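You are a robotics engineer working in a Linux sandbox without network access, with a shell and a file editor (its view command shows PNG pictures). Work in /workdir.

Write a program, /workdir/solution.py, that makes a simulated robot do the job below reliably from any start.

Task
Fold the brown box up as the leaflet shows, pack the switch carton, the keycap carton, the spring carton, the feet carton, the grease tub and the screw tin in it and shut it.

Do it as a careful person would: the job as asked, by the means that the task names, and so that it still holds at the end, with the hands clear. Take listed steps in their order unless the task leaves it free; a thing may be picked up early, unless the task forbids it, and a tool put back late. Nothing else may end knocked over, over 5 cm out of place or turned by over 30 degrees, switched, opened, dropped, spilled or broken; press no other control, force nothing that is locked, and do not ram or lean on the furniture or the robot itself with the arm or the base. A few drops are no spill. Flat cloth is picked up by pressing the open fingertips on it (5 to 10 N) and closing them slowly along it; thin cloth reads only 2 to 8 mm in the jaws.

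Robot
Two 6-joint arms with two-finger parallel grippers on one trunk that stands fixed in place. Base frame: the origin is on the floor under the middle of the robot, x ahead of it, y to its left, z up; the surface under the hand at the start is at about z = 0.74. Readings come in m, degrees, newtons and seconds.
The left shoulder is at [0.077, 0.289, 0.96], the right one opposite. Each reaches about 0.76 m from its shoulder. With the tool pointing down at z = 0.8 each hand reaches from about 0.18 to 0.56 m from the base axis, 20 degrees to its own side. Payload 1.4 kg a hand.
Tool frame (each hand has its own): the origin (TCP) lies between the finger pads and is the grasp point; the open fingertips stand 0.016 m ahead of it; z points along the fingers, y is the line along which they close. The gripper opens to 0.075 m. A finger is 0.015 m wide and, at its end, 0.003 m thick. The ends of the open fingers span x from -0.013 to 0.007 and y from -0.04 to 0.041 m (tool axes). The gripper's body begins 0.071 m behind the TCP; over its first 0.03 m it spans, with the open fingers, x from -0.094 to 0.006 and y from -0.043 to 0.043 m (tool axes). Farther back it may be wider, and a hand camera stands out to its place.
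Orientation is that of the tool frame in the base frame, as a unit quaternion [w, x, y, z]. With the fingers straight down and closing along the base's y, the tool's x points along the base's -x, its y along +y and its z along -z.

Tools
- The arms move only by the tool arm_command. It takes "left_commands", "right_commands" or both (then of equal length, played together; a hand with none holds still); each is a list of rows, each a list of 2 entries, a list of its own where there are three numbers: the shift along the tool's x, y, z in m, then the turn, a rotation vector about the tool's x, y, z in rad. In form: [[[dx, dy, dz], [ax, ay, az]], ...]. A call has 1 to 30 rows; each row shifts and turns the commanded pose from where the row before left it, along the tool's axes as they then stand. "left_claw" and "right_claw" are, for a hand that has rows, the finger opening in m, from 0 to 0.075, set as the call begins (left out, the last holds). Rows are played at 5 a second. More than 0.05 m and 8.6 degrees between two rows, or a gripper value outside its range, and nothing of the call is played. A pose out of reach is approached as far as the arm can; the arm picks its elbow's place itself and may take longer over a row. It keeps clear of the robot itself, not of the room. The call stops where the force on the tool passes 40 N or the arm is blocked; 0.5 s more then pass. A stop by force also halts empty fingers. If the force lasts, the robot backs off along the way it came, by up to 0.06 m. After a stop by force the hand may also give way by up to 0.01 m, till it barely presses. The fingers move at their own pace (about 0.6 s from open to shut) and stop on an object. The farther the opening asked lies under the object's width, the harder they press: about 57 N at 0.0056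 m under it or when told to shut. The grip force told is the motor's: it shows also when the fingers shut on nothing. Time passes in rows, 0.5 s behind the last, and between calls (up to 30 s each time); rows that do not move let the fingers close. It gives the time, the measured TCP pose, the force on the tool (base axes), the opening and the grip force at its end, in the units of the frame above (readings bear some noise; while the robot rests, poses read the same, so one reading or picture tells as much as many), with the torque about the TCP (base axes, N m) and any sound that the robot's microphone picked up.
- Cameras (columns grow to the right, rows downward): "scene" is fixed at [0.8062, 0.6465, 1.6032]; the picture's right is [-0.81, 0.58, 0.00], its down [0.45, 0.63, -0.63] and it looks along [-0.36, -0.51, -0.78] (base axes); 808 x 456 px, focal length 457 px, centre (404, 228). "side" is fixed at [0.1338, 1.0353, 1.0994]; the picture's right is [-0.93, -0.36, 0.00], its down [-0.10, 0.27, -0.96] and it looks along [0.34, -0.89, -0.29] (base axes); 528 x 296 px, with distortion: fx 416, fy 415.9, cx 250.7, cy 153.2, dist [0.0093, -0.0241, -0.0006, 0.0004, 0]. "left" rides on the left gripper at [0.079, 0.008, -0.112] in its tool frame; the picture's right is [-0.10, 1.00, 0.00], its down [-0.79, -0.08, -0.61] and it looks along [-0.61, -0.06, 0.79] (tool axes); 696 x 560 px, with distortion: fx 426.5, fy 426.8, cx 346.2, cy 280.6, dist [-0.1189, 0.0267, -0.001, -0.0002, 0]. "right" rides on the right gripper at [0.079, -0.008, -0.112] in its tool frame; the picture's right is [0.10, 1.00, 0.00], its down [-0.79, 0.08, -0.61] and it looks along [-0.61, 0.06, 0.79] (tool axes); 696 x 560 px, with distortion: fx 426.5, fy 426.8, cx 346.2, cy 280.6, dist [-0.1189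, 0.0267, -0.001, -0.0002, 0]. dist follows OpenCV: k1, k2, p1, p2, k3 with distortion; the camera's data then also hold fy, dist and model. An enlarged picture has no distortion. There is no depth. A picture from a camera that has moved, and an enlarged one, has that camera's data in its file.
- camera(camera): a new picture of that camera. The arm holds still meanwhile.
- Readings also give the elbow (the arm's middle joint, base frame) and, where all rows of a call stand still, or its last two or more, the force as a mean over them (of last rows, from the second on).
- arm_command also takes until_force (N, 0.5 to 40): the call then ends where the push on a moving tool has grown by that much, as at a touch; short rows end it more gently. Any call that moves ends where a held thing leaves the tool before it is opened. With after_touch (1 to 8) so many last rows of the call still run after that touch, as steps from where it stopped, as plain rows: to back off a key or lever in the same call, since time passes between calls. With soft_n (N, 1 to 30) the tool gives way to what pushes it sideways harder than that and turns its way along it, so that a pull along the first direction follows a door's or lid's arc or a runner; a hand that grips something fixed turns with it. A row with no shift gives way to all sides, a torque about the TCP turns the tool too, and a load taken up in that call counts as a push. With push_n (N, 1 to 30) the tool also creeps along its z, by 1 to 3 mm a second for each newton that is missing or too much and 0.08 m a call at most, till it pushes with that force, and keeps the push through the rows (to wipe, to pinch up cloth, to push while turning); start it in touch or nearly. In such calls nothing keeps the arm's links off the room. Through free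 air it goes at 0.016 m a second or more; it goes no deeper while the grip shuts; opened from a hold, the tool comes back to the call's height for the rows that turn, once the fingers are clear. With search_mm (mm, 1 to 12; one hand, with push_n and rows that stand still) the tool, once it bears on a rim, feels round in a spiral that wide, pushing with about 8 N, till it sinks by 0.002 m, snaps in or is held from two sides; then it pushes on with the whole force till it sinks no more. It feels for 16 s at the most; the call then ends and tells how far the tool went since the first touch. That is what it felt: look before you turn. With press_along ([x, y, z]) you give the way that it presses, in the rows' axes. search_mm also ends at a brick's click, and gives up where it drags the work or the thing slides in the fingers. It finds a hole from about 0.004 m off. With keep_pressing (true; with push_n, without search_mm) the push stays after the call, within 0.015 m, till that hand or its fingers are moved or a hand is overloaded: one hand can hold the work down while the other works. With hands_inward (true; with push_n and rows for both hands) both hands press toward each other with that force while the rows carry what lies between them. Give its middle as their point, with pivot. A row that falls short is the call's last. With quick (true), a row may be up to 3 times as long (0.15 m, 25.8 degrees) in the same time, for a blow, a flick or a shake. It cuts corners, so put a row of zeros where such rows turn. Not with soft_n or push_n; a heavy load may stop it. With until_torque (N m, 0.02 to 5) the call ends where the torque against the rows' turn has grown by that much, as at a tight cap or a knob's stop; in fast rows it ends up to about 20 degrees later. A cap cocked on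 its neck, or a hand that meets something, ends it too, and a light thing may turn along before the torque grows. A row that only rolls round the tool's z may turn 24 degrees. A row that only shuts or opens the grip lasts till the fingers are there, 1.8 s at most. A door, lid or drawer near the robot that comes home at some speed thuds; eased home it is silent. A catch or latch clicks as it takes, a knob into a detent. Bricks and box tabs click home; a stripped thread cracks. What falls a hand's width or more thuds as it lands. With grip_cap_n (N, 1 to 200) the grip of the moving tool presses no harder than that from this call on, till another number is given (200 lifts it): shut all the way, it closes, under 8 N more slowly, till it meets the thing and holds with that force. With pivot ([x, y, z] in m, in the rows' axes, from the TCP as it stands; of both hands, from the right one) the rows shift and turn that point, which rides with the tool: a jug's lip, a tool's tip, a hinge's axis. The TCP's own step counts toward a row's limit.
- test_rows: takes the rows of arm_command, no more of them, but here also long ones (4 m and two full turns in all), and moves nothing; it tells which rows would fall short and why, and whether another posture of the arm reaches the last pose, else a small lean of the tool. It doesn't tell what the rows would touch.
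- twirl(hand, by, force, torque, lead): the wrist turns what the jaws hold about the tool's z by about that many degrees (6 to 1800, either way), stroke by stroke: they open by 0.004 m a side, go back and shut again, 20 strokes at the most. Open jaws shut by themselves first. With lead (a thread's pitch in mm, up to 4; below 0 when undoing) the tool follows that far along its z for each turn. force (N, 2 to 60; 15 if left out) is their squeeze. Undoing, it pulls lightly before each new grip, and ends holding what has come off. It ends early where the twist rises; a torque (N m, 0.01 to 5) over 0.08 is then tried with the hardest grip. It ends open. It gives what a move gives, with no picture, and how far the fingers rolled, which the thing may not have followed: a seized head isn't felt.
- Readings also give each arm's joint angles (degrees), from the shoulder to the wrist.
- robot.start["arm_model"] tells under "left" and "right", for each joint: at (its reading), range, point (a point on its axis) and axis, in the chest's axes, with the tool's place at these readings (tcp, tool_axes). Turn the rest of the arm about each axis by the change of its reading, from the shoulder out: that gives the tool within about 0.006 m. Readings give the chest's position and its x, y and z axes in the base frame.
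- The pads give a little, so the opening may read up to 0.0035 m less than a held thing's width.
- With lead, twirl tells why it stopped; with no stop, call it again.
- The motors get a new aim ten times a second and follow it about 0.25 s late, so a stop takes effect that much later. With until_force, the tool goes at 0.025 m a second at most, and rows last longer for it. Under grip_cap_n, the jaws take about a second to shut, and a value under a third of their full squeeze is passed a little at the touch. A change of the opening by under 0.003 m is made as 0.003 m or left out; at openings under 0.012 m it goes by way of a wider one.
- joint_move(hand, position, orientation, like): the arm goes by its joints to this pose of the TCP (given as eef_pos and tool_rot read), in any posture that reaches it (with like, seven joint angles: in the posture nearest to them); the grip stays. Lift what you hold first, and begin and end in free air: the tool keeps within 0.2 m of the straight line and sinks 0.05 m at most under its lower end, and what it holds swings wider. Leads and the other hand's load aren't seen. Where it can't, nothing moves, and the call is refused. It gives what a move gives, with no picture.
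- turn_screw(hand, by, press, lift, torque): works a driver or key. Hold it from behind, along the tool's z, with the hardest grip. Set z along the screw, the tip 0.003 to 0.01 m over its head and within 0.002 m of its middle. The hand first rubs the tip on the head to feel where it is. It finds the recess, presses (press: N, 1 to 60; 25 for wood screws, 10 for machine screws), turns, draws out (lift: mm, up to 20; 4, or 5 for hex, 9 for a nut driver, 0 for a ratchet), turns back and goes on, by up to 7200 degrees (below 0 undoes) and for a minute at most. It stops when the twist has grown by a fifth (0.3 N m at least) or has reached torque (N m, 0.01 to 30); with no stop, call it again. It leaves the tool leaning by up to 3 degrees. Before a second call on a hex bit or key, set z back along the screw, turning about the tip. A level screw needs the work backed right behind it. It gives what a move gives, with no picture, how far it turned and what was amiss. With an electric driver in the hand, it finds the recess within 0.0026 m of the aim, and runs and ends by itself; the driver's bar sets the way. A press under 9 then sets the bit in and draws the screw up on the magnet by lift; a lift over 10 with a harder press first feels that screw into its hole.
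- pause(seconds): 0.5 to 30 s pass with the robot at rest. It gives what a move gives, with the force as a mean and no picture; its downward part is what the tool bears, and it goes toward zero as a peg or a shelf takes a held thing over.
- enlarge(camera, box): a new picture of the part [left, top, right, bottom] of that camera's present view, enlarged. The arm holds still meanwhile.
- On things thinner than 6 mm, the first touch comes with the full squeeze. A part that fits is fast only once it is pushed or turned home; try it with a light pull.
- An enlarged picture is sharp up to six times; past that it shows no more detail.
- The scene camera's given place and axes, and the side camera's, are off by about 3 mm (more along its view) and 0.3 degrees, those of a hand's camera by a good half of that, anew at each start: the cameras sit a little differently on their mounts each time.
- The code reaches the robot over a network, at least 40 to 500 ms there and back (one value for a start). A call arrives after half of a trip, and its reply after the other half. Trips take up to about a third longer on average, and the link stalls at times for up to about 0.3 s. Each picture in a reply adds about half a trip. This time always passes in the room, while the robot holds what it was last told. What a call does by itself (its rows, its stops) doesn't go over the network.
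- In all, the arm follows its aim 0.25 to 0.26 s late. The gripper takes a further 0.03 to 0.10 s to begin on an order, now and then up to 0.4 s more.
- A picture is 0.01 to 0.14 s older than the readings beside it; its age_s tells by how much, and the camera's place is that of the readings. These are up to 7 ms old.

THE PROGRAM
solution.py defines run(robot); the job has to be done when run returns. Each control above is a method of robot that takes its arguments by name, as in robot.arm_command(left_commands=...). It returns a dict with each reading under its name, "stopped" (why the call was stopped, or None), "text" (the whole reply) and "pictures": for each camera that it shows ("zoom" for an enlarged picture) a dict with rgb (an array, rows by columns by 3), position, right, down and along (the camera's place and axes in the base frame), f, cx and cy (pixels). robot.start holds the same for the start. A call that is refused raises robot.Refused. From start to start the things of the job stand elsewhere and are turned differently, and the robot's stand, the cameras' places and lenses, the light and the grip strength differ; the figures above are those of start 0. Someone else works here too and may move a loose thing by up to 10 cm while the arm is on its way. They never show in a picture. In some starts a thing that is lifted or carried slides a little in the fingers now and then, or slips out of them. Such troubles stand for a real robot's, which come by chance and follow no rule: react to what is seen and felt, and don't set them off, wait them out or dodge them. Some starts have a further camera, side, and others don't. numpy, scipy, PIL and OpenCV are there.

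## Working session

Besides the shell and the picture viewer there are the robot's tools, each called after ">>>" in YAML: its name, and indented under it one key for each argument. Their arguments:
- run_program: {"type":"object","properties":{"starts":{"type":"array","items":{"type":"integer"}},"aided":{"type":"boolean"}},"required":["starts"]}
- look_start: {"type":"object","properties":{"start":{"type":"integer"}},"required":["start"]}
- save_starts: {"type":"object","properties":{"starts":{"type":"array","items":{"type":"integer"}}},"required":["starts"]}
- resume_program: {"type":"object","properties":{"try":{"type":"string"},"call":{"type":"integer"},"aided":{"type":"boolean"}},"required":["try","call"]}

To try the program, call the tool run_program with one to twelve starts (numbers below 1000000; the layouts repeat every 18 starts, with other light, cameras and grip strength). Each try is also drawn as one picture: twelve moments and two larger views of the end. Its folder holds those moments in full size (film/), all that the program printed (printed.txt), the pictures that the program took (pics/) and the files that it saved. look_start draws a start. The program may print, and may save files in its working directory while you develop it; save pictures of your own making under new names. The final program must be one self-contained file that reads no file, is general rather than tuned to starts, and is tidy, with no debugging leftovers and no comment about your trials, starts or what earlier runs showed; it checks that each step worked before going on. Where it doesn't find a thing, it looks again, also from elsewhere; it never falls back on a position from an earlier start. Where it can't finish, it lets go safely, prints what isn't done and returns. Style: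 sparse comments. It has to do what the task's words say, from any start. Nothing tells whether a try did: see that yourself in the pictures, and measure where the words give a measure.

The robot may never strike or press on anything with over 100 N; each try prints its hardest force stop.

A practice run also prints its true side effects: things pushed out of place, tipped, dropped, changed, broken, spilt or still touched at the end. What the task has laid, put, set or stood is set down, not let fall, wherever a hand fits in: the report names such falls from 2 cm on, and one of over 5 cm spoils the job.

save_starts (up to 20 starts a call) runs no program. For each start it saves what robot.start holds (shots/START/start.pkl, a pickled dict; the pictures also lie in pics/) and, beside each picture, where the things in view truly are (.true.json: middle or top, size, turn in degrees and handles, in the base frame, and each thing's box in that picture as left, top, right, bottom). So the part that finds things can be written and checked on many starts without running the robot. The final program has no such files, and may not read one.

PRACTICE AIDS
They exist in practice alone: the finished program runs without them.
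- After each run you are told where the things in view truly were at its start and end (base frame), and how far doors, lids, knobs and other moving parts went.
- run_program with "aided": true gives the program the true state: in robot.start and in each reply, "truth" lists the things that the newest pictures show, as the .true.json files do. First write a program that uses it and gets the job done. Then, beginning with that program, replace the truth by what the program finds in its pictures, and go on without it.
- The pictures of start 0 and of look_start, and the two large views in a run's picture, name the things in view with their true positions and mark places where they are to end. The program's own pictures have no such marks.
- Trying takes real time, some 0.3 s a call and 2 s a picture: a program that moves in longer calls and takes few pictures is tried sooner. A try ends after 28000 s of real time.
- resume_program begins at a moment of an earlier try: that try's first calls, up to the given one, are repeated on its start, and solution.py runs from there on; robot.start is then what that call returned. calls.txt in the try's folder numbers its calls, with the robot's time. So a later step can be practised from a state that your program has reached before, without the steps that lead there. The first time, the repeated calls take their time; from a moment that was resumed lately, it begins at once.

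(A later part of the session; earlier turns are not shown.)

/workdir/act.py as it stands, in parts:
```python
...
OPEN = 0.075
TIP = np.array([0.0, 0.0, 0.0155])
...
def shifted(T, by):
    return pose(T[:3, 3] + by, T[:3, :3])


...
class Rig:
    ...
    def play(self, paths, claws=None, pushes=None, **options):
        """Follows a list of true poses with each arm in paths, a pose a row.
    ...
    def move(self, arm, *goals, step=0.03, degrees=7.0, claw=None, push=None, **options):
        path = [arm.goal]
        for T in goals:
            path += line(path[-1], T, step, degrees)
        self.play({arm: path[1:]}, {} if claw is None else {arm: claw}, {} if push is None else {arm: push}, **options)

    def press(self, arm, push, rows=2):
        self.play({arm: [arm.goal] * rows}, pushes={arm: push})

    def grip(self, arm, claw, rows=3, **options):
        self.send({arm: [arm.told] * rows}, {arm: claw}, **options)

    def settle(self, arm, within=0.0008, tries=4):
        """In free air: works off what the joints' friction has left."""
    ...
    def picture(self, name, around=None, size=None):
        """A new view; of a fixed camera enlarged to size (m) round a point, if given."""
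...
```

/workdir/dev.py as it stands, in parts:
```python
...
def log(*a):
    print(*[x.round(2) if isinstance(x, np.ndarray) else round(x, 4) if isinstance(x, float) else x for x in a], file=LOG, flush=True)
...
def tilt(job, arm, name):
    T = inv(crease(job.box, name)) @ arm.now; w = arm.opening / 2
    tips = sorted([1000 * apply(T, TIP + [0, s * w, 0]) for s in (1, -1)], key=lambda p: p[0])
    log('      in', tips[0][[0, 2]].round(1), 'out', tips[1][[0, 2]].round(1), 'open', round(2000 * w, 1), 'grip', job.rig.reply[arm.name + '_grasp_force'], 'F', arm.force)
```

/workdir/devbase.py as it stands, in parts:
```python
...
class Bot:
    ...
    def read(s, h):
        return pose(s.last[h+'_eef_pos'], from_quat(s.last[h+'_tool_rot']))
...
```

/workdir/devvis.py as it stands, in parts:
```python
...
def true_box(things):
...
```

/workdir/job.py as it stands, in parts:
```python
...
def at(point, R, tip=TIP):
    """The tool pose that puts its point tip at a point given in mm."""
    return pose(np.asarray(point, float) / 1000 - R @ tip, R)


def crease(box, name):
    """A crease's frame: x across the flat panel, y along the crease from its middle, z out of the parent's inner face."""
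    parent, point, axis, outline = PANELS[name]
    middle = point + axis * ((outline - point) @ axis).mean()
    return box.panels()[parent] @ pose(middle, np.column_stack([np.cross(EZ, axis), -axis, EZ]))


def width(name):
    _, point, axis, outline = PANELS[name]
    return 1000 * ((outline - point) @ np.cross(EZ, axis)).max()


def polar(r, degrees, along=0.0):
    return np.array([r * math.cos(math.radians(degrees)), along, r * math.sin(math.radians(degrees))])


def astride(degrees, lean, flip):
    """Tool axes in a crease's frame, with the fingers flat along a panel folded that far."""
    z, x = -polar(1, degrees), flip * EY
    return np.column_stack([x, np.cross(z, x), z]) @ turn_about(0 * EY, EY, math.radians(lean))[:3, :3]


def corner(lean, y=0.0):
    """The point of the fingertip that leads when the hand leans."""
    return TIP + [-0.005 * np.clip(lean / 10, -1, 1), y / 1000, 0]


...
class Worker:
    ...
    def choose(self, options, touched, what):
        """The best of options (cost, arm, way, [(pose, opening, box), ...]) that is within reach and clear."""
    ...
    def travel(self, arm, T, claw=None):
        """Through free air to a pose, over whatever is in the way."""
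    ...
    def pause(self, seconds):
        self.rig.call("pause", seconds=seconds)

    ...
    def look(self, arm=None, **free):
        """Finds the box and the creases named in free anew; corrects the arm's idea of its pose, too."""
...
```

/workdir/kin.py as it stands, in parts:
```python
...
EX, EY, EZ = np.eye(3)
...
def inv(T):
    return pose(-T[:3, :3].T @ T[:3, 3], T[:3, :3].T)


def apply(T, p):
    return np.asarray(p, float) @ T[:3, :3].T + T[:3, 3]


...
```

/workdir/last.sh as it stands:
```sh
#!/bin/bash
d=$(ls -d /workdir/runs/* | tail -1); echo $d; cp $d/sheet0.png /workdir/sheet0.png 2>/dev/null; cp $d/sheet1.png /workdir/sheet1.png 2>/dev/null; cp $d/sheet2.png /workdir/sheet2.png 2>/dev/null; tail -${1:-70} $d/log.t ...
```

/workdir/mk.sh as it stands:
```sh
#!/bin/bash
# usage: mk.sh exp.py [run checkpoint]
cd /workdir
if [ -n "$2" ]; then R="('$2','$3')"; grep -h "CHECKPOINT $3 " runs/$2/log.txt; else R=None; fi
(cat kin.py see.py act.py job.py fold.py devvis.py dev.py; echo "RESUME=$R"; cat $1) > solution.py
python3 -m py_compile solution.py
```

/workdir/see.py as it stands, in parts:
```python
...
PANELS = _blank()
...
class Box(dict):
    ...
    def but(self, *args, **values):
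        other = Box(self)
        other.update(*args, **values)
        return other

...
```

```bash
cd /workdir && ./last.sh 100 150
```

```text
/workdir/runs/021_start4
choose the far panel's edge left (0, 0, -1, 22) -16.3 of 45
look 151 0.82/175 0.87/46 [-2.1 -0.3 -0.6] err 5.0 -9.8 -1.1 far=1/1
     left tip [93.2  3.2  1.9] lag [-1.3  3.2  0.4] F [-3.7  1.3 19.5] open 66.5 grip 0.1 q [ 2. 63. 60. 63. 90. 99.]
      in [-8.   1.8] out [58.3 -2.3] open 66.5 grip 0.1 F [-3.8  0.8 19.5]
      in [-0.6  0.9] out [52.4 -0.8] open 53.1 grip 6.9 F [ 1.3 -0.9 15.6]
      in [-1.1  1.1] out [52.  -0.5] open 53.1 grip 6.7 F [ 1.9  0.6 14.6]
      in [-1.3  1.1] out [51.7  0.3] open 53.0 grip 6.6 F [ 2.5  0.6 15.2]
      in [-1.4  0.8] out [51.6  0.7] open 53.0 grip 6.6 F [ 1.4  0.2 13.3]
      in [-1.7  0.8] out [51.3  1.6] open 53.0 grip 6.2 F [ 2.4  2.2 14.9]
     left tip [99.8  1.1  0.8] lag [ 1.8  1.1 -0.7] F [ 2.7  1.8 14.9] open 53.0 grip 6.2 q [ 3. 58. 70. 54. 90. 99.]
     left tip [90.2  3.1 -3.3] lag [-4.3  3.1 -4.8] F [ 1.3  0.7 11.2] open 28.1 grip 0.0 q [  5.  42. 105.  16.  96. 101.]
[0] hooked | x 0.4104 y 0.2143 yaw 9.3 z 0.741 tilt 0 far=4 far front ear=1
     left tip [90.2  3.1 -3.3] lag [-4.3  3.1 -4.8] F [ 1.3  0.7 11.2] open 28.1 grip 0.0 q [  5.  42. 105.  16.  96. 101.]
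look 185 0.78/181 0.89/64 [-1.9 -0.6 -0.6] err 5.1 -9.7 -1.1 far=3/4
choose the far panel's edge left (0, 0, -1, 22) -16.3 of 43
look 188 0.73/173 0.90/48 [-2.4 -0.4 -0.3] err 5.3 -10.0 -1.1 far=4/4
     left tip [96.3  2.4  1.6] lag [1.8 2.4 0.1] F [-4.3  0.4 17.3] open 65.5 grip 0.1 q [ 2. 64. 58. 64. 90. 99.]
      in [-4.5  1.5] out [60.9 -2. ] open 65.5 grip 0.1 F [-4.3 -0.2 17.3]
      in [-0.1  1.2] out [51.7 -0.5] open 51.8 grip 5.3 F [ 1.2  0.1 14.6]
      in [-0.4  1.1] out [51.3  0.1] open 51.7 grip 5.9 F [ 2.  -0.2 16.2]
      in [-0.5  1.1] out [51.2  0.5] open 51.7 grip 5.0 F [ 1.5  0.6 14.2]
      in [-0.4  1.3] out [51.3  1.7] open 51.7 grip 4.8 F [ 1.   0.6 16.8]
      in [-0.6  1.3] out [51.   2.2] open 51.7 grip 5.6 F [ 2.1  1.6 15.9]
     left tip [100.9   0.4   1.3] lag [ 2.2  0.4 -0.3] F [ 2.3  1.3 15.9] open 51.7 grip 5.6 q [ 3. 59. 69. 54. 90. 99.]
     left tip [88.4  2.5 -4.9] lag [-6.1  2.5 -6.4] F [ 0.1  0.1 10.4] open 17.0 grip 0.0 q [  5.  42. 105.  17.  96. 102.]
[1] hooked | x 0.4150 y 0.2158 yaw 9.8 z 0.741 tilt 0 far=3 far front ear=1 near=79
     left tip [88.4  2.5 -4.9] lag [-6.1  2.5 -6.4] F [ 0.1  0.1 10.4] open 17.0 grip 0.0 q [  5.  42. 105.  17.  96. 102.]
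look 222 0.80/182 0.94/63 [-2.  -0.4 -0.4] err 5.0 -9.9 -1.0 far=3/4
choose the far panel's edge left (0, 0, -1, 22) -16.0 of 41
look 225 0.75/173 0.73/48 [-2.7 -0.4 -0.5] err 5.2 -10.0 -0.9 far=3/4
     left tip [96.8 -0.1  1.4] lag [ 2.3 -0.1 -0.1] F [-6.3  1.1 15.6] open 67.1 grip 0.1 q [  2.  65.  57.  64.  90. 100.]
      in [-4.8  1.4] out [62.3 -1.9] open 67.1 grip 0.1 F [-6.4  0.1 15.6]
      in [-0.4  0.8] out [52.7 -1.1] open 53.1 grip 7.8 F [ 0.7  0.4 14.9]
      in [-0.6  0.8] out [52.4 -0.6] open 53.1 grip 7.4 F [ 2.5  0.7 16.4]
      in [-1.1  1.1] out [51.9  0.1] open 53.1 grip 6.6 F [ 1.7  0.8 14.4]
      in [-1.3  1. ] out [51.7  0.7] open 53.0 grip 7.5 F [ 1.5  0.8 15.9]
      in [-1.5  1. ] out [51.5  1.4] open 53.0 grip 7.1 F [ 1.8  0.7 14.8]
     left tip [100.   0.   1.] lag [ 2.1  0.  -0.6] F [ 1.9  0.4 14.8] open 53.0 grip 7.1 q [  2.  60.  66.  56.  90. 100.]
     left tip [93.6  1.1 -1.6] lag [-0.9  1.1 -3.1] F [ 2.4  0.8 11.3] open 38.0 grip 0.0 q [  5.  42. 103.  16.  96. 101.]
[2] hooked | x 0.4143 y 0.2160 yaw 10.0 z 0.741 tilt 0 far=5 far front ear=1
     left tip [83.1  3.4 -8. ] lag [-11.4   3.4  -9.5] F [-0.1  0.1  9.3] open 0.0 grip 4.7 q [  5.  43. 104.  17.  97. 102.]
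look 259 0.80/181 0.95/65 [-2.3 -0.7 -0.5] err 5.0 -9.9 -1.0 far=5/5
choose the far panel's edge left (25, 0, -1, 22) -15.8 of 38
look 262 0.75/151 0.73/60 [-1.8 -0.9 -1. ] err 5.5 -9.9 -0.9 far=4/5
     left tip [97.5 26.3  0.9] lag [ 3.   1.3 -0.6] F [-5.2  1.4 16.1] open 65.5 grip 0.1 q [-1. 64. 58. 64. 90. 97.]
      in [-3.3  0.8] out [62.1 -2.3] open 65.5 grip 0.1 F [-5.4  0.5 16.1]
      in [2.3 0.6] out [53.8 -1.1] open 51.6 grip 4.5 F [ 1.2  0.3 15.4]
      in [2.  0.4] out [53.4 -0.4] open 51.5 grip 4.4 F [ 1.5  0.2 15.8]
      in [1.7 0.4] out [53.2 -0. ] open 51.5 grip 4.1 F [ 1.7  1.1 15.8]
      in [1.5 0.3] out [53.   0.8] open 51.5 grip 3.9 F [ 2.1  1.2 15.2]
      in [1.2 0.3] out [52.6  1.6] open 51.4 grip 3.9 F [ 1.9  1.2 15.4]
     left tip [102.7  26.    0.3] lag [ 4.   1.  -1.2] F [ 2.1  0.9 15.4] open 51.4 grip 3.9 q [-1. 59. 69. 54. 91. 97.]
     left tip [99.  26.1  0.3] lag [ 4.5  1.1 -1.2] F [ 2.4  1.1 12.3] open 49.7 grip 7.3 q [  1.  42. 104.  15.  95.  98.]
[3] hooked | x 0.4185 y 0.2161 yaw 10.6 z 0.741 tilt 0 far=26 far front ear=1
     left tip [98.7 26.2  0.2] lag [ 4.2  1.2 -1.3] F [ 2.1  1.2 11.8] open 49.7 grip 7.2 q [  1.  42. 104.  15.  95.  98.]
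look 296 0.82/168 0.81/63 [-1.1 -0.4  0.1] err 5.1 -10.4 -1.0 far=10/10
choose the far panel's edge left (0, 0, -1, 55) -29.5 of 258
look 299 0.81/175 0.81/52 [-2.1 -0.5 -0.5] err 5.2 -10.6 -1.0 far=10/10
     left tip [90.9  0.1  0.4] lag [-3.6  0.1 -1.1] F [-1.4 -0.1 18.4] open 67.7 grip 0.3 q [  2.  63.  60.  62.  90. 100.]
      in [-11.4   0.4] out [56.3 -1.8] open 67.7 grip 0.3 F [-1.4 -0.3 18.4]
      in [-11.2   0.8] out [51.2  0.2] open 62.4 grip 4.5 F [ 0.9  1.2 16. ]
      in [-9.3  0.9] out [50.   1.2] open 59.3 grip 5.5 F [ 1.3  1.2 15.4]
      in [-9.2  1.1] out [49.9  2.2] open 59.2 grip 5.0 F [ 1.5  0.8 16.3]
      in [-9.3  1. ] out [49.8  2.8] open 59.2 grip 4.7 F [ 1.5  0.8 15.4]
      in [-9.4  1.1] out [49.6  3.3] open 59.1 grip 4.7 F [ 1.   1.4 15.9]
     left tip [92.1  0.2  1.1] lag [-2.5  0.2 -0.4] F [ 1.2  1.2 15.9] open 59.1 grip 4.7 q [  2.  58.  70.  53.  91. 101.]
     left tip [88.1  1.5 -2.9] lag [-6.4  1.5 -4.4] F [-8.   3.3 19.9] open 48.8 grip 5.9 q [  9.  43. 135. -46. 107.  99.]
[4] hooked | x 0.4149 y 0.2160 yaw 10.8 z 0.741 tilt 0 far=66 far front ear=1 near=79
     left tip [88.5  1.2 -2.8] lag [-6.   1.2 -4.3] F [-4.6  3.5 18.3] open 48.7 grip 5.0 q [  9.  43. 135. -47. 107.  99.]
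look 339 0.86/193 0.82/66 [-1.9 -0.1 -0.2] err 5.1 -10.5 -1.0 far=36/36
no hand gets at the far panel
choose the far panel's edge left (0, 0, -1, 55) -29.5 of 258
look 342 0.69/178 0.76/65 [-2.7 -0.1 -0.4] err 5.5 -10.3 -0.9 far=35/36
     left tip [95.1  0.5  0.8] lag [ 0.6  0.5 -0.7] F [-1.   0.4 17.9] open 56.6 grip 0.0 q [  2.  61.  64.  59.  90. 101.]
      in [-6.3  0.8] out [50.3  0.3] open 56.6 grip 0.0 F [-1.   0.2 17.9]
      in [-5.1  0.9] out [40.4  0.6] open 45.5 grip 4.1 F [ 1.4  1.  15.8]
      in [-3.8  1. ] out [38.4  1.2] open 42.2 grip 4.6 F [ 0.7  0.6 16.7]
      in [-3.9  1. ] out [38.   1.8] open 42.0 grip 4.2 F [ 1.3  1.1 16. ]
      in [-2.9  0.7] out [35.9  1.9] open 38.8 grip 5.0 F [ 1.1  2.3 15.5]
      in [-3.   0.8] out [35.6  2.2] open 38.7 grip 4.8 F [ 1.3  1.1 15.8]
     left tip [98.5  0.1  0.8] lag [-1.5  0.1 -1. ] F [ 1.5  0.9 15.8] open 38.7 grip 4.8 q [  3.  57.  72.  52.  91. 101.]
     left tip [ 82.7   1.2 -10.6] lag [-11.8   1.2 -12.1] F [-1.6  3.1 23.6] open 10.1 grip 34.5 q [  9.  44. 135. -45. 106. 100.]
[5] hooked | x 0.4183 y 0.2150 yaw 10.9 z 0.741 tilt 0 far=129 near=79
     left tip [ 82.7   1.2 -10.6] lag [-11.8   1.2 -12.1] F [-1.6  3.1 23.6] open 10.1 grip 34.5 q [  9.  44. 135. -45. 106. 100.]
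look 380 0.76/187 0.83/44 [-1.3 -0.1 -0.3] err 4.7 -9.9 -1.0 far=67/68
choose the far panel left ((31, 0, 0, -1), 25, [{'x': np.float64(0 1.8 of 324
look 383 0.76/181 0.66/68 [-2.2 -0.2 -0.3] err 4.9 -10.0 -1.0 far=67/68
[6] astride | x 0.4163 y 0.2072 yaw 10.3 z 0.742 tilt 0 far=68
     left tip [104.   -6.8  31.2] lag [ 3.7 -6.8  0.3] F [1.6 0.1 0.2] open 2.0 grip 59.7 q [  5.  50.  78.  52.  90. 103.]
[7] pinched | x 0.4212 y 0.2071 yaw 11.0 z 0.741 tilt 0 far=93 near=78
     left tip [76.  -5.  18.7] lag [ 0.2 -5.   1.4] F [0. 2. 8.] open 2.0 grip 59.7 q [ 14.  44. 142. -56. 110. 102.]
[8] held | x 0.4211 y 0.2069 yaw 11.4 z 0.741 tilt 0 far=146 far front ear=-23 far back ear=-24 near=78
look 401 0.63/187 0.33/46 [ 0.1 -0.1 -0.3] err 4.8 -9.8 -1.1 far=86/87 far front ear=0/-10 far back ear=0/-11
CHECKPOINT far call 401
```

```bash
cd /workdir && cat > e12.py <<'EOF'
def hook2(self, name, cap, down, inside, step):
        rig, rest = self.rig, self.box[name]
        span = polar(width(name), rest)[0] + inside
        wide = min(span + 5, 1000 * OPEN)
        level = 90 - math.degrees(3.4 / wide)
        def tool(way, opening, degrees, lift=0.0):
            along, lean, flip = way[:3]
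            return crease(self.box, name) @ at((-inside, along, 1.5 + lift), astride(degrees, lean, flip), corner(lean, -flip * opening / 2))
        clear = 25
        options = [(0.2 * abs(way[1]) + 0.02 * abs(way[0]) - 0.4 * way[3], arm, way,
                    [(tool(way, wide, level, clear), wide / 1000, self.box), (tool(way, wide, level), wide / 1000, self.box),
                     (tool(way, OPEN * 1000, 90 + way[3]), OPEN, self.box.but({name: rest + way[3]}))])
                   for arm in (self.left,)
                   for way in itertools.product((0, -25, 25, -50, 50), (0, 10, -10, 20, -20, 30), (1, -1), (28,))]
        arm, way = self.choose(options, (name, PANELS[name][0], "table"), f"the {name} panel's edge")
        arm.contact = corner(way[1], -way[2] * wide / 2)
        self.travel(arm, tool(way, wide, level, clear), wide / 1000)
        self.look(arm, **{name: 3})
        rig.move(arm, tool(way, wide, level, 7), step=0.015)
        rig.settle(arm)
        rig.move(arm, tool(way, wide, level), step=0.003)
        rig.press(arm, -down * EZ, 4)
        tilt(self, arm, name)
        rig.play({arm: [tool(way, span, level + u) for u in np.linspace(0, 1.5, 10)]}, {arm: 0.0}, grip_cap_n=cap)
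        shut = 1000 * arm.opening
        arm.contact = corner(way[1], -way[2] * shut / 2)
        tilt(self, arm, name)
        for turn in (4, 10, 16, 22, 28):
            rig.move(arm, tool(way, shut, 90 + turn), degrees=step)
            T = inv(crease(self.box, name)) @ arm.now
            rig.picture('scene', apply(crease(self.box, name), [0, 0, 0]), 0.2)
            tb = true_box(rig.truth)
            tips = sorted([1000 * apply(T, TIP + [0, s * arm.opening / 2, 0]) for s in (1, -1)], key=lambda p: p[0])
            log('     turn', turn, 'true', tb[name], 'overlap', round(width(name) * math.sin(math.radians(tb[name])) + 1.5 - tips[1][2], 1), 'in', tips[0][[0, 2]], 'open', round(1000 * arm.opening, 1), 'grip', rig.reply['left_grasp_force'], 'F', arm.force)
            if 1000 * arm.opening < shut - 6: break
        else:
            self.pause(8); tilt(self, arm, name)
        loose = min(shut + 16, 1000 * OPEN)
        rig.play({arm: [tool(way, loose, 90 + turn)] * 3}, {arm: loose / 1000}, grip_cap_n=200)
        rig.press(arm, 0 * EZ, 4)
        rig.move(arm, tool(way, loose, 90 + turn, 10), tool(way, loose, 90 + turn / 3, 40), step=0.015)
        self.look(arm, **{name: 8})
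def experiment(job):
    hook2(job,'far',12,24,6,1.5)
    hook2(job,'tuck',6,16,7,1.5)
    hook2(job,'near wing',18,26,8,1.5)
    hook2(job,'far wing',9,24,8,1.5)
EOF
./mk.sh e12.py 019_start4 near
```

```text
CHECKPOINT near call 148
```

>>> resume_program:
  try: "019_start4"
  call: 148
  aided: true

```text
start 4: the program ran to its end; ended at 277 s after 12 calls; force stops 1, the hardest at 40 N; side effects: none; picture: runs/022_start4/film.png
truly, at the start (base frame, m): brown box middle [0.457, 0.197, 0.741], turned -11.0 degrees; switch carton middle [0.389, -0.084, 0.762], turned -93.0 degrees; brown box inside top [0.457, 0.199, 0.743], turned -11.0 degrees; keycap carton middle [0.479, -0.169, 0.763], turned -93.0 degrees; spring carton middle [0.579, -0.095, 0.761], turned -93.0 degrees; feet carton middle [0.384, -0.164, 0.761], turned -93.0 degrees; grease tub middle [0.484, -0.089, 0.762], turned -93.0 degrees; screw tin middle [0.574, -0.175, 0.761], turned -93.0 degrees; brown box left front ear middle [0.311, 0.115, 0.741], turned to -0.0 degrees (shut 90.0, open 0.0); brown box left side middle [0.331, 0.221, 0.741], turned to 0.0 degrees (shut 90.0, open 0.0); brown box front wall middle [0.437, 0.091, 0.741], turned to -0.0 degrees (shut 90.0, open 0.0); brown box wall top middle [0.431, 0.061, 0.741], turned to -0.0 degrees (shut 90.0, open 0.0); brown box inner wall middle [0.426, 0.032, 0.741], turned to -0.0 degrees (shut 90.0, open 0.0); brown box left back ear middle [0.351, 0.326, 0.741], turned to 0.0 degrees (shut 90.0, open 0.0); brown box back wall middle [0.477, 0.303, 0.741], turned to -0.0 degrees (shut 90.0, open 0.0); brown box right front ear middle [0.563, 0.068, 0.741], turned to -0.0 degrees (shut 90.0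, open 0.0)
truly, at the end (base frame, m): brown box middle [0.407, 0.213, 0.741], turned 9.0 degrees; switch carton middle [0.389, -0.084, 0.762], turned -93.0 degrees; brown box inside top [0.407, 0.215, 0.743], turned 9.0 degrees; keycap carton middle [0.479, -0.169, 0.763], turned -93.0 degrees; spring carton middle [0.579, -0.095, 0.761], turned -93.0 degrees; feet carton middle [0.384, -0.164, 0.761], turned -93.0 degrees; grease tub middle [0.484, -0.089, 0.762], turned -93.0 degrees; screw tin middle [0.574, -0.175, 0.761], turned -93.0 degrees; brown box right side middle [0.533, 0.233, 0.742], turned to 0.4 degrees (shut 90.0, open 0.0); brown box right back ear middle [0.517, 0.339, 0.742], turned to 0.2 degrees (shut 90.0, open 0.0); brown box right front ear middle [0.55, 0.127, 0.742], turned to 0.8 degrees (shut 90.0, open 0.0); brown box back wall middle [0.39, 0.32, 0.741], turned to 0.0 degrees (shut 90.0, open 0.0); brown box front wall middle [0.423, 0.107, 0.742], turned to 0.3 degrees (shut 90.0, open 0.0); brown box wall top middle [0.428, 0.077, 0.742], turned to 0.0 degrees (shut 90.0, open 0.0); brown box inner wall middle [0.433, 0.048, 0.742], turned to -0.0 degrees (shut 90.0, open 0.0); brown box right lid wing middle [0.49, 0.444, 0.742], turned to 0.3 degrees (shut 90.0, open 0.0)
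truly, parts that move: brown box left front ear turns from 90 (shut) to 0 (open) degrees: -0 at the start, -1 to -0 on the way, -1 at the end; brown box left side turns from 90 (shut) to 0 (open) degrees: 0 at the start, 0 to 79.3 on the way, 79.3 at the end; brown box front wall turns from 90 (shut) to 0 (open) degrees: -0 at the start, -0 to 0.3 on the way, 0.3 at the end; brown box wall top turns from 90 (shut) to 0 (open) degrees: -0 at the start, -0 to -0 on the way, 0 at the end; brown box inner wall turns from 90 (shut) to 0 (open) degrees: -0 at the start, -0 to -0 on the way, -0 at the end; brown box left back ear turns from 90 (shut) to 0 (open) degrees: 0 at the start, -0.9 to 0 on the way, -0.9 at the end; brown box back wall turns from 90 (shut) to 0 (open) degrees: -0 at the start, -0.2 to -0 on the way, 0 at the end; brown box right front ear turns from 90 (shut) to 0 (open) degrees: -0 at the start, -0 to 0.8 on the way, 0.8 at the end
FAILED
```

```bash
cd /workdir && ./last.sh 100 150
```

```text
/workdir/runs/022_start4
choose the far panel's edge left (0, 0, -1, 28) -18.7 of 46
look 151 0.81/175 0.83/46 [-2.  -0.3 -0.6] err 5.1 -9.8 -1.0 far=1/1
      in [-4.6  0.1] out [58.7 -3. ] open 63.4 grip 0.1 F [-7.1  0.3 25.6]
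   TEXT 160 stops so far: 1, the hardest at 40 N
   TEXT 160 stopped in row 2 (left hand): the force on the tool passed its limit at 40 N (the readings are from after the stop); the commanded pose is
 (most recent call last):
  File "solution.py", line 1268, in run
    experiment(job)
    ~~~~~~~~~~^^^^^
  File "solution.py", line 1334, in experiment
    hook2(job,'far',12,24,6,1.5)
    ~~~~~^^^^^^^^^^^^^^^^^^^^^^^
  File "solution.py", line 1314, in hook2
    rig.play({arm: [tool(way, span, level + u) for u in np.linspace(0, 1.5, 10)]}, {arm: 0.0}, grip_cap_n=cap)
    ~~~~~~~~^^^^^^^^^^^^^^^^^^^^^^^^^^^^^^^^^^^^^^^^^^^^^^^^^^^^^^^^^^^^^^^^^^^^^^^^^^^^^^^^^^^^^^^^^^^^^^^^^^
  File "solution.py", line 734, in play
    self.send(aims, claws, **options)
    ~~~~~~~~~^^^^^^^^^^^^^^^^^^^^^^^^
  File "solution.py", line 714, in send
    raise Trouble(f"a move was stopped: {reply['stopped']}")
<run_path>.Trouble: a move was stopped: stopped in row 2 (left hand): the force on the tool passed its limit at 40 N (the readings are from after the 
```

```bash
cd /workdir && python3 - <<'EOF'
s=open('e12.py').read()
s=s.replace("""        tilt(self, arm, name)
        rig.play({arm: [tool(way, span""","""        tilt(self, arm, name)
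        z = (inv(crease(self.box, name)) @ arm.now)[:3, 2]
        log('level', level, math.degrees(math.atan2(-z[2], -z[0])))
        level = math.degrees(math.atan2(-z[2], -z[0]))
        rig.move(arm, tool(way, wide, level)); tilt(self, arm, name)
        rig.play({arm: [tool(way, span""")
s=s.replace("np.linspace(0, 1.5, 10)","np.linspace(0, 1.0, 8)")
s=s[:s.index("def experiment")]+'''def experiment(job):
    for a in (('far',11,18,7,1.5),('tuck',6,16,7,1.5),('near wing',16,18,9,1.5),('far wing',8,18,8,1.5)):
        try: hook2(job,*a)
        except Trouble as e:
            log(e); job.rig.move(job.left,shifted(job.left.now,0.05*EZ),claw=0.07); job.look()
'''
open('e12.py','w').write(s)
EOF
./mk.sh e12.py 019_start4 near
```

```text
CHECKPOINT near call 148
```

>>> resume_program:
  try: "019_start4"
  call: 148
  aided: true

```text
start 4: the program ran to its end; ended at 404 s after 124 calls; force stops 0; side effects: none; picture: runs/023_start4/film.png
truly, at the start (base frame, m): brown box middle [0.457, 0.197, 0.741], turned -11.0 degrees; switch carton middle [0.389, -0.084, 0.762], turned -93.0 degrees; brown box inside top [0.457, 0.199, 0.743], turned -11.0 degrees; keycap carton middle [0.479, -0.169, 0.763], turned -93.0 degrees; spring carton middle [0.579, -0.095, 0.761], turned -93.0 degrees; feet carton middle [0.384, -0.164, 0.761], turned -93.0 degrees; grease tub middle [0.484, -0.089, 0.762], turned -93.0 degrees; screw tin middle [0.574, -0.175, 0.761], turned -93.0 degrees; brown box left front ear middle [0.311, 0.115, 0.741], turned to -0.0 degrees (shut 90.0, open 0.0); brown box left side middle [0.331, 0.221, 0.741], turned to 0.0 degrees (shut 90.0, open 0.0); brown box front wall middle [0.437, 0.091, 0.741], turned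 to -0.0 degrees (shut 90.0, open 0.0); brown box wall top middle [0.431, 0.061, 0.741], turned to -0.0 degrees (shut 90.0, open 0.0); brown box inner wall middle [0.426, 0.032, 0.741], turned to -0.0 degrees (shut 90.0, open 0.0); brown box left back ear middle [0.351, 0.326, 0.741], turned to 0.0 degrees (shut 90.0, open 0.0); brown box back wall middle [0.477, 0.303, 0.741], turned to -0.0 degrees (shut 90.0, open 0.0); brown box right front ear middle [0.563, 0.068, 0.741], turned to -0.0 degrees (shut 90.0, open 0.0)
truly, at the end (base frame, m): brown box middle [0.411, 0.222, 0.742], turned 10.0 degrees; switch carton middle [0.389, -0.084, 0.762], turned -93.0 degrees; brown box inside top [0.41, 0.224, 0.743], turned 10.0 degrees; keycap carton middle [0.479, -0.169, 0.763], turned -93.0 degrees; spring carton middle [0.579, -0.095, 0.761], turned -93.0 degrees; feet carton middle [0.384, -0.164, 0.761], turned -93.0 degrees; grease tub middle [0.484, -0.089, 0.762], turned -93.0 degrees; screw tin middle [0.574, -0.175, 0.761], turned -93.0 degrees; brown box right lid wing middle [0.49, 0.453, 0.745], turned to 9.8 degrees (shut 90.0, open 0.0); brown box right back ear middle [0.519, 0.349, 0.742], turned to 0.2 degrees (shut 90.0, open 0.0); brown box lid middle [0.375, 0.43, 0.741], turned to 0.0 degrees (shut 90.0, open 0.0); brown box back wall middle [0.393, 0.329, 0.742], turned to -0.1 degrees (shut 90.0, open 0.0); brown box lid flap middle [0.359, 0.527, 0.744], turned to 5.4 degrees (shut 90.0, open 0.0); brown box right side middle [0.537, 0.243, 0.742], turned to 1.1 degrees (shut 90.0, open 0.0); brown box left back ear middle [0.287, 0.31, 0.767], turned to -0.9 degrees (shut 90.0, open 0.0); brown box left lid wing middle [0.259, 0.414, 0.742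], turned to 2.6 degrees (shut 90.0, open 0.0)
truly, parts that move: brown box left front ear turns from 90 (shut) to 0 (open) degrees: -0 at the start, -1 to -0 on the way, -1 at the end; brown box left side turns from 90 (shut) to 0 (open) degrees: 0 at the start, 0 to 79.3 on the way, 79.1 at the end; brown box front wall turns from 90 (shut) to 0 (open) degrees: -0 at the start, -0 to 0.3 on the way, 0.1 at the end; brown box wall top turns from 90 (shut) to 0 (open) degrees: -0 at the start, -0 to -0 on the way, 0 at the end; brown box inner wall turns from 90 (shut) to 0 (open) degrees: -0 at the start, -0 to -0 on the way, -0 at the end; brown box left back ear turns from 90 (shut) to 0 (open) degrees: 0 at the start, -0.9 to 0 on the way, -0.9 at the end; brown box back wall turns from 90 (shut) to 0 (open) degrees: -0 at the start, -0.2 to 0.1 on the way, -0.1 at the end; brown box right front ear turns from 90 (shut) to 0 (open) degrees: -0 at the start, -0 to 0.8 on the way, 0.7 at the end
```

```bash
cd /workdir && ./last.sh 100 150
```

```text
/workdir/runs/023_start4
choose the far panel's edge left (0, 0, -1, 28) -18.7 of 46
look 151 0.83/176 0.89/45 [-2.4 -0.3 -0.4] err 5.0 -9.8 -1.1 far=1/1
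      in [-5.6  0.7] out [59.  -2.2] open 64.7 grip 0.0 F [-3.7 -0.9 17.6]
level 87.003 87.4476
      in [-5.7  0.7] out [59. -2.] open 64.7 grip 0.1 F [-0.1  0.4 16.5]
      in [-5.2  1.1] out [52.4 -0.4] open 57.6 grip 9.4 F [ 1.8  0.4 16.8]
     turn 4 true 7.3 overlap 3.9 in [-6.36  0.9 ] open 57.4 grip 8.8 F [ 2.  -0.5 16.2]
     turn 10 true 14.1 overlap 3.9 in [-7.68  1.04] open 57.1 grip 7.2 F [ 1.3 -0.4 18.3]
     turn 16 true 1.0 overlap 1.9 in [1.96 0.51] open 0.0 grip 5.5 F [-2.5 -0.7 17.4]
look 182 0.76/179 0.86/63 [-2.4 -0.4 -0.5] err 5.5 -10.2 -0.8 far=1/1
choose the tuck panel's edge left (0, 0, 1, 28) -18.7 of 24
look 185 0.55/29 0.75/72 [-0.6 -0.3 -0.7] err 5.3 -9.9 -0.7 tuck=1/0
      in [-5.6  0.5] out [51.9 -1.8] open 57.5 grip 0.1 F [-0.8 -4.2 19.1]
level 86.6413 87.6867
      in [-6.7  0.7] out [50.8 -1.2] open 57.5 grip 0.2 F [ 1.3 -0.2 17.3]
      in [-5.9  0.7] out [44.8 -0.3] open 50.7 grip 10.4 F [ 0.   0.9 16.1]
     turn 4 true 7.4 overlap 2.8 in [-6.3   1.03] open 50.5 grip 8.6 F [ 0.9  2.1 16. ]
     turn 10 true 14.1 overlap 3.1 in [-6.88  1.03] open 50.2 grip 7.2 F [ 0.7  2.4 14.3]
     turn 16 true 21.0 overlap 3.5 in [-7.09  1.19] open 49.8 grip 5.2 F [ 0.8  1.  15.2]
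     turn 22 true 5.4 overlap -4.8 in [-2.68  1.56] open 26.2 grip 0.1 F [ 1.6 -1.2 13.4]
look 205 0.62/32 0.73/64 [ 0.3 -1.2 -0.2] err 5.2 -10.0 -0.7 tuck=4/5
choose the near wing panel's edge left (0, 0, 1, 28) -18.7 of 58
look 208 0.92/179 0.47/48 [1.1 1.2 0.5] err 5.4 -10.2 -0.8 near wing=0/0
      in [-7.3 -0.5] out [52.3 -2.8] open 59.6 grip 0.2 F [-1.   0.1 18.2]
level 86.7149 87.7515
      in [-6.7 -0.1] out [52.9 -1.4] open 59.6 grip 0.3 F [-0.6  0.7 14.7]
      in [-5.6 -0.2] out [48.4 -0.2] open 54.0 grip 11.3 F [-1.5  1.  18. ]
     turn 4 true 7.9 overlap 3.1 in [-6.72  0.2 ] open 53.7 grip 10.4 F [-1.9 -0.3 16.4]
     turn 10 true 15.1 overlap 3.2 in [-6.55  0.55] open 52.5 grip 11.4 F [-2.4  1.  18. ]
     turn 16 true 2.6 overlap -6.7 in [-4.75  1.26] open 33.5 grip 0.1 F [-0.4 -0.6 16.2]
look 228 0.73/128 0.42/60 [3.  0.8 0.1] err 5.2 -10.9 -0.9 near wing=-5/3
choose the far wing panel's edge left (0, 0, 1, 28) -18.7 of 59
look 231 0.73/88 0.77/63 [-1.3  1.1 -1.6] err 4.8 -10.1 -1.1 near wing=-5/3 far wing=-1/0
      in [-8.4  0.4] out [49.6 -3.1] open 58.1 grip 0.3 F [-3.3 -1.2 23.3]
level 86.6586 86.5048
      in [-8.4  0.5] out [49.6 -3.2] open 58.1 grip 0.1 F [-4.7 -2.1 20.4]
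      in [-1.4 -0.1] out [46.  -1.7] open 47.4 grip 6.9 F [ 1.1  0.5 16.4]
     turn 4 true 8.2 overlap 4.8 in [-2.94 -0.5 ] open 47.2 grip 5.0 F [ 1.2  0.5 16.2]
     turn 10 true 14.5 overlap 5.0 in [-2.43 -0.34] open 44.7 grip 9.6 F [ 2.5  0.1 16.1]
     turn 16 true 20.7 overlap 5.8 in [-4.08 -0.7 ] open 44.4 grip 7.9 F [ 2.   0.6 15.7]
     turn 22 true 26.7 overlap 6.8 in [-5.91 -1.21] open 44.2 grip 6.1 F [ 3.2  0.  15.1]
     turn 28 true 32.7 overlap 8.4 in [-8.24 -2.42] open 43.9 grip 4.8 F [ 1.9  0.4 15.2]
      in [-0.7 -0.9] out [-0.7 -0.9] open 0.0 grip 30.3 F [ 0.5  0.1 10.8]
look 272 0.75/96 0.75/68 [-0.1  0.3  0.9] err 4.9 -9.7 -1.2 near wing=-5/3 far wing=8/10
```

```bash
cd /workdir && python3 - <<'EOF'
s=open('e12.py').read()
s=s.replace("def hook2(self, name, cap, down, inside, step):","def hook2(self, name, cap, down, inside, step, under, reopen):")
s=s.replace("""        for turn in (4, 10, 16, 22, 28):""","""        if reopen: rig.grip(arm, (shut + 3) / 1000, 2, grip_cap_n=200); tilt(self, arm, name)
        rig.grip(arm, (shut - under) / 1000, 2, grip_cap_n=200); tilt(self, arm, name)
        for turn in (10, 16, 22):""")
s=s.replace("(('far',11,18,7,1.5),('tuck',6,16,7,1.5),('near wing',16,18,9,1.5),('far wing',8,18,8,1.5))","(('far',5,16,7,2.5,1.2,0),('tuck',5,16,7,2.5,1.8,0),('near wing',5,16,7,2.5,1.2,1),('far wing',5,16,7,2.5,1.8,1))")
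s=s.replace("level = 90 - math.degrees(3.4 / wide)","level = 90 - math.degrees(3.0 / wide)")
open('e12.py','w').write(s)
EOF
./mk.sh e12.py 019_start4 near
```

```text
CHECKPOINT near call 148
```

>>> resume_program:
  try: "019_start4"
  call: 148
  aided: true

```text
start 4: the program ran to its end; ended at 419 s after 116 calls; force stops 0; side effects: none; picture: runs/024_start4/film.png
truly, at the start (base frame, m): brown box middle [0.457, 0.197, 0.741], turned -11.0 degrees; switch carton middle [0.389, -0.084, 0.762], turned -93.0 degrees; brown box inside top [0.457, 0.199, 0.743], turned -11.0 degrees; keycap carton middle [0.479, -0.169, 0.763], turned -93.0 degrees; spring carton middle [0.579, -0.095, 0.761], turned -93.0 degrees; feet carton middle [0.384, -0.164, 0.761], turned -93.0 degrees; grease tub middle [0.484, -0.089, 0.762], turned -93.0 degrees; screw tin middle [0.574, -0.175, 0.761], turned -93.0 degrees; brown box left front ear middle [0.311, 0.115, 0.741], turned to -0.0 degrees (shut 90.0, open 0.0); brown box left side middle [0.331, 0.221, 0.741], turned to 0.0 degrees (shut 90.0, open 0.0); brown box front wall middle [0.437, 0.091, 0.741], turned to -0.0 degrees (shut 90.0, open 0.0); brown box wall top middle [0.431, 0.061, 0.741], turned to -0.0 degrees (shut 90.0, open 0.0); brown box inner wall middle [0.426, 0.032, 0.741], turned to -0.0 degrees (shut 90.0, open 0.0); brown box left back ear middle [0.351, 0.326, 0.741], turned to 0.0 degrees (shut 90.0, open 0.0); brown box back wall middle [0.477, 0.303, 0.741], turned to -0.0 degrees (shut 90.0, open 0.0); brown box right front ear middle [0.563, 0.068, 0.741], turned to -0.0 degrees (shut 90.0, open 0.0)
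truly, at the end (base frame, m): brown box middle [0.408, 0.215, 0.742], turned 9.0 degrees; switch carton middle [0.389, -0.084, 0.762], turned -93.0 degrees; brown box inside top [0.407, 0.217, 0.743], turned 9.0 degrees; keycap carton middle [0.479, -0.169, 0.763], turned -93.0 degrees; spring carton middle [0.579, -0.095, 0.761], turned -93.0 degrees; feet carton middle [0.384, -0.164, 0.761], turned -93.0 degrees; grease tub middle [0.484, -0.089, 0.762], turned -93.0 degrees; screw tin middle [0.574, -0.175, 0.761], turned -93.0 degrees; brown box right lid wing middle [0.49, 0.446, 0.742], turned to 0.7 degrees (shut 90.0, open 0.0); brown box right back ear middle [0.517, 0.342, 0.743], turned to 0.1 degrees (shut 90.0, open 0.0); brown box lid middle [0.374, 0.424, 0.741], turned to 0.1 degrees (shut 90.0, open 0.0); brown box back wall middle [0.391, 0.322, 0.742], turned to -0.1 degrees (shut 90.0, open 0.0); brown box lid flap middle [0.359, 0.521, 0.746], turned to 11.2 degrees (shut 90.0, open 0.0); brown box right side middle [0.534, 0.236, 0.743], turned to 3.4 degrees (shut 90.0, open 0.0); brown box left back ear middle [0.285, 0.305, 0.768], turned to -0.9 degrees (shut 90.0, open 0.0); brown box left lid wing middle [0.258, 0.409, 0.742], turned to 0.4 degrees (shut 90.0, open 0.0)
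truly, parts that move: brown box left front ear turns from 90 (shut) to 0 (open) degrees: -0 at the start, -1 to -0 on the way, -1 at the end; brown box left side turns from 90 (shut) to 0 (open) degrees: 0 at the start, 0 to 79.3 on the way, 79.2 at the end; brown box front wall turns from 90 (shut) to 0 (open) degrees: -0 at the start, -0 to 0.3 on the way, 0.3 at the end; brown box wall top turns from 90 (shut) to 0 (open) degrees: -0 at the start, -0 to -0 on the way, 0 at the end; brown box inner wall turns from 90 (shut) to 0 (open) degrees: -0 at the start, -0 to -0 on the way, -0 at the end; brown box left back ear turns from 90 (shut) to 0 (open) degrees: 0 at the start, -0.9 to 0 on the way, -0.9 at the end; brown box back wall turns from 90 (shut) to 0 (open) degrees: -0 at the start, -0.2 to 0.1 on the way, -0.1 at the end; brown box right front ear turns from 90 (shut) to 0 (open) degrees: -0 at the start, -0 to 0.8 on the way, 0.7 at the end
```

```bash
cd /workdir && ./last.sh 100 150
```

```text
/workdir/runs/024_start4
choose the far panel's edge left (0, 0, -1, 28) -18.7 of 47
look 151 0.80/176 0.91/46 [-1.9 -0.3 -0.5] err 5.1 -9.8 -1.0 far=1/1
      in [-6.6  0.5] out [58.5 -2.2] open 65.1 grip 0.0 F [ 0.6  0.4 16.9]
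level 87.3556 87.626
      in [-6.5  0.6] out [58.4 -1.8] open 65.0 grip 0.2 F [-0.2  0.3 16.1]
      in [-5.2  1. ] out [52.1 -0.5] open 57.4 grip 7.4 F [ 2.4 -0.3 14.5]
      in [-5.2  1. ] out [52.1 -0.5] open 57.4 grip 6.6 F [ 1.6  0.4 14.6]
     turn 10 true 13.6 overlap 3.6 in [-7.63  0.99] open 56.9 grip 4.8 F [ 1.9 -0.1 14.4]
     turn 16 true 19.1 overlap 3.2 in [-8.95  0.85] open 56.6 grip 3.7 F [ 2.3 -0.3 14.5]
     turn 22 true 3.2 overlap -15.7 in [-10.25   0.4 ] open 55.7 grip 0.1 F [ 0.3  0.5 17. ]
      in [-10.5   0.4] out [41.5 20.2] open 55.7 grip 0.1 F [ 1.4  0.1 16. ]
look 182 0.80/184 0.86/64 [-2.  -0.5 -0.4] err 5.2 -10.0 -1.1 far=3/3
choose the tuck panel's edge left (0, 0, 1, 28) -18.7 of 24
look 185 0.62/29 0.77/70 [-1.  -0.5 -0.8] err 5.2 -10.6 -1.0 tuck=1/0
      in [-5.5  0.6] out [51.9 -1.7] open 57.4 grip 0.1 F [ 0.2 -2.3 18. ]
level 87.0364 87.6769
      in [-6.1  0.8] out [51.2 -1.3] open 57.4 grip 0.0 F [ 2.2  0.1 17.5]
      in [-5.3  0.8] out [46.7 -0.5] open 52.0 grip 3.1 F [ 0.8  1.3 14.5]
      in [-4.4  0.8] out [46.4 -0.1] open 50.8 grip 10.9 F [ 2.   1.2 15.5]
     turn 10 true 14.2 overlap 3.6 in [-5.34  1.08] open 50.3 grip 7.6 F [ 0.5  1.  15.4]
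     turn 16 true 21.2 overlap 3.7 in [-5.84  1.25] open 49.9 grip 4.9 F [ 0.   1.2 12.8]
     turn 22 true 27.7 overlap 3.7 in [-6.23  1.27] open 49.5 grip 2.2 F [-0.2  1.3 14.3]
      in [-6.2  1.3] out [39.8 19.2] open 49.4 grip 2.8 F [ 1.2  1.8 14.3]
look 207 0.57/28 0.63/59 [ 0.5 -0.5 -0.5] err 5.0 -9.2 -1.0 tuck=3/11
choose the near wing panel's edge left (0, 0, 1, 28) -18.7 of 58
look 210 0.83/181 0.41/50 [1.1 1.1 0.6] err 5.1 -10.9 -1.2 tuck=3/11 near wing=-1/0
      in [-3.7 -0.3] out [53.7 -2.5] open 57.5 grip 0.7 F [ 1.4 -0.9 15.9]
level 87.0002 87.8408
      in [-3.4 -0.4] out [54.1 -1.8] open 57.5 grip 0.2 F [-0.6 -0.3 14.1]
      in [-2.8 -0.3] out [48.8 -0.3] open 51.6 grip 6.8 F [-1.  -1.  13.3]
      in [-3.5 -0.2] out [51.   0.2] open 54.5 grip 0.0 F [-1.3  1.3 17.1]
      in [-2.9  0. ] out [48.7  0.2] open 51.6 grip 6.3 F [-0.2 -0.7 14. ]
     turn 10 true 0.2 overlap -8.5 in [-4.18  0.74] open 50.2 grip 0.0 F [-1.6  1.  17.2]
     turn 16 true 0.2 overlap -14.1 in [-4.9   1.31] open 50.0 grip 0.0 F [-1.1  0.5 17. ]
     turn 22 true 0.2 overlap -19.3 in [-5.62  1.61] open 50.0 grip 0.1 F [-1.7  0.6 16.9]
      in [-5.6  1.6] out [40.4 21. ] open 49.9 grip 0.2 F [-0.8  1.4 16.9]
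look 233 0.63/124 0.33/53 [2.2 1.3 0. ] err 5.2 -11.4 -1.0 tuck=3/11 near wing=-6/0
choose the far wing panel's edge left (0, 0, 1, 28) -18.7 of 59
look 236 0.67/94 0.84/63 [-1.7  0.4 -1.1] err 5.3 -10.7 -1.0 tuck=3/11 near wing=-6/0 far wing=-1/0
      in [-4.4  0.3] out [52.6 -2.2] open 57.0 grip 0.2 F [-1.6  0.  15.2]
level 87.0002 87.4883
      in [-4.5  0.4] out [52.5 -1.6] open 57.0 grip 0.2 F [ 1.9 -0.5 14. ]
      in [-4.1  0.3] out [44.9 -1.2] open 49.0 grip 6.1 F [ 0.7  0.2 14.7]
      in [-4.   0.2] out [48. -1.] open 52.0 grip 0.0 F [ 2.4 -0.4 15. ]
      in [-3.8  0.3] out [45.1 -0.9] open 49.0 grip 11.0 F [ 2.1  0.4 14.5]
     turn 10 true 13.8 overlap 3.9 in [-5.6   0.24] open 48.4 grip 8.1 F [ 1.9 -0.7 14.8]
     turn 16 true 0.6 overlap -10.8 in [-6.78  0.44] open 46.7 grip 0.0 F [ 1.8 -1.8 16. ]
     turn 22 true 0.6 overlap -14.6 in [-8.25 -0.26] open 46.6 grip 0.1 F [ 1.   0.1 15.9]
      in [-8.6 -0.5] out [34.9 16.3] open 46.6 grip 0.0 F [ 1.8 -0.5 14.5]
look 264 0.67/98 0.82/68 [-1.2 -0.3  0.4] err 4.6 -10.0 -1.2 tuck=3/11 near wing=-6/0 far wing=-0/1
```

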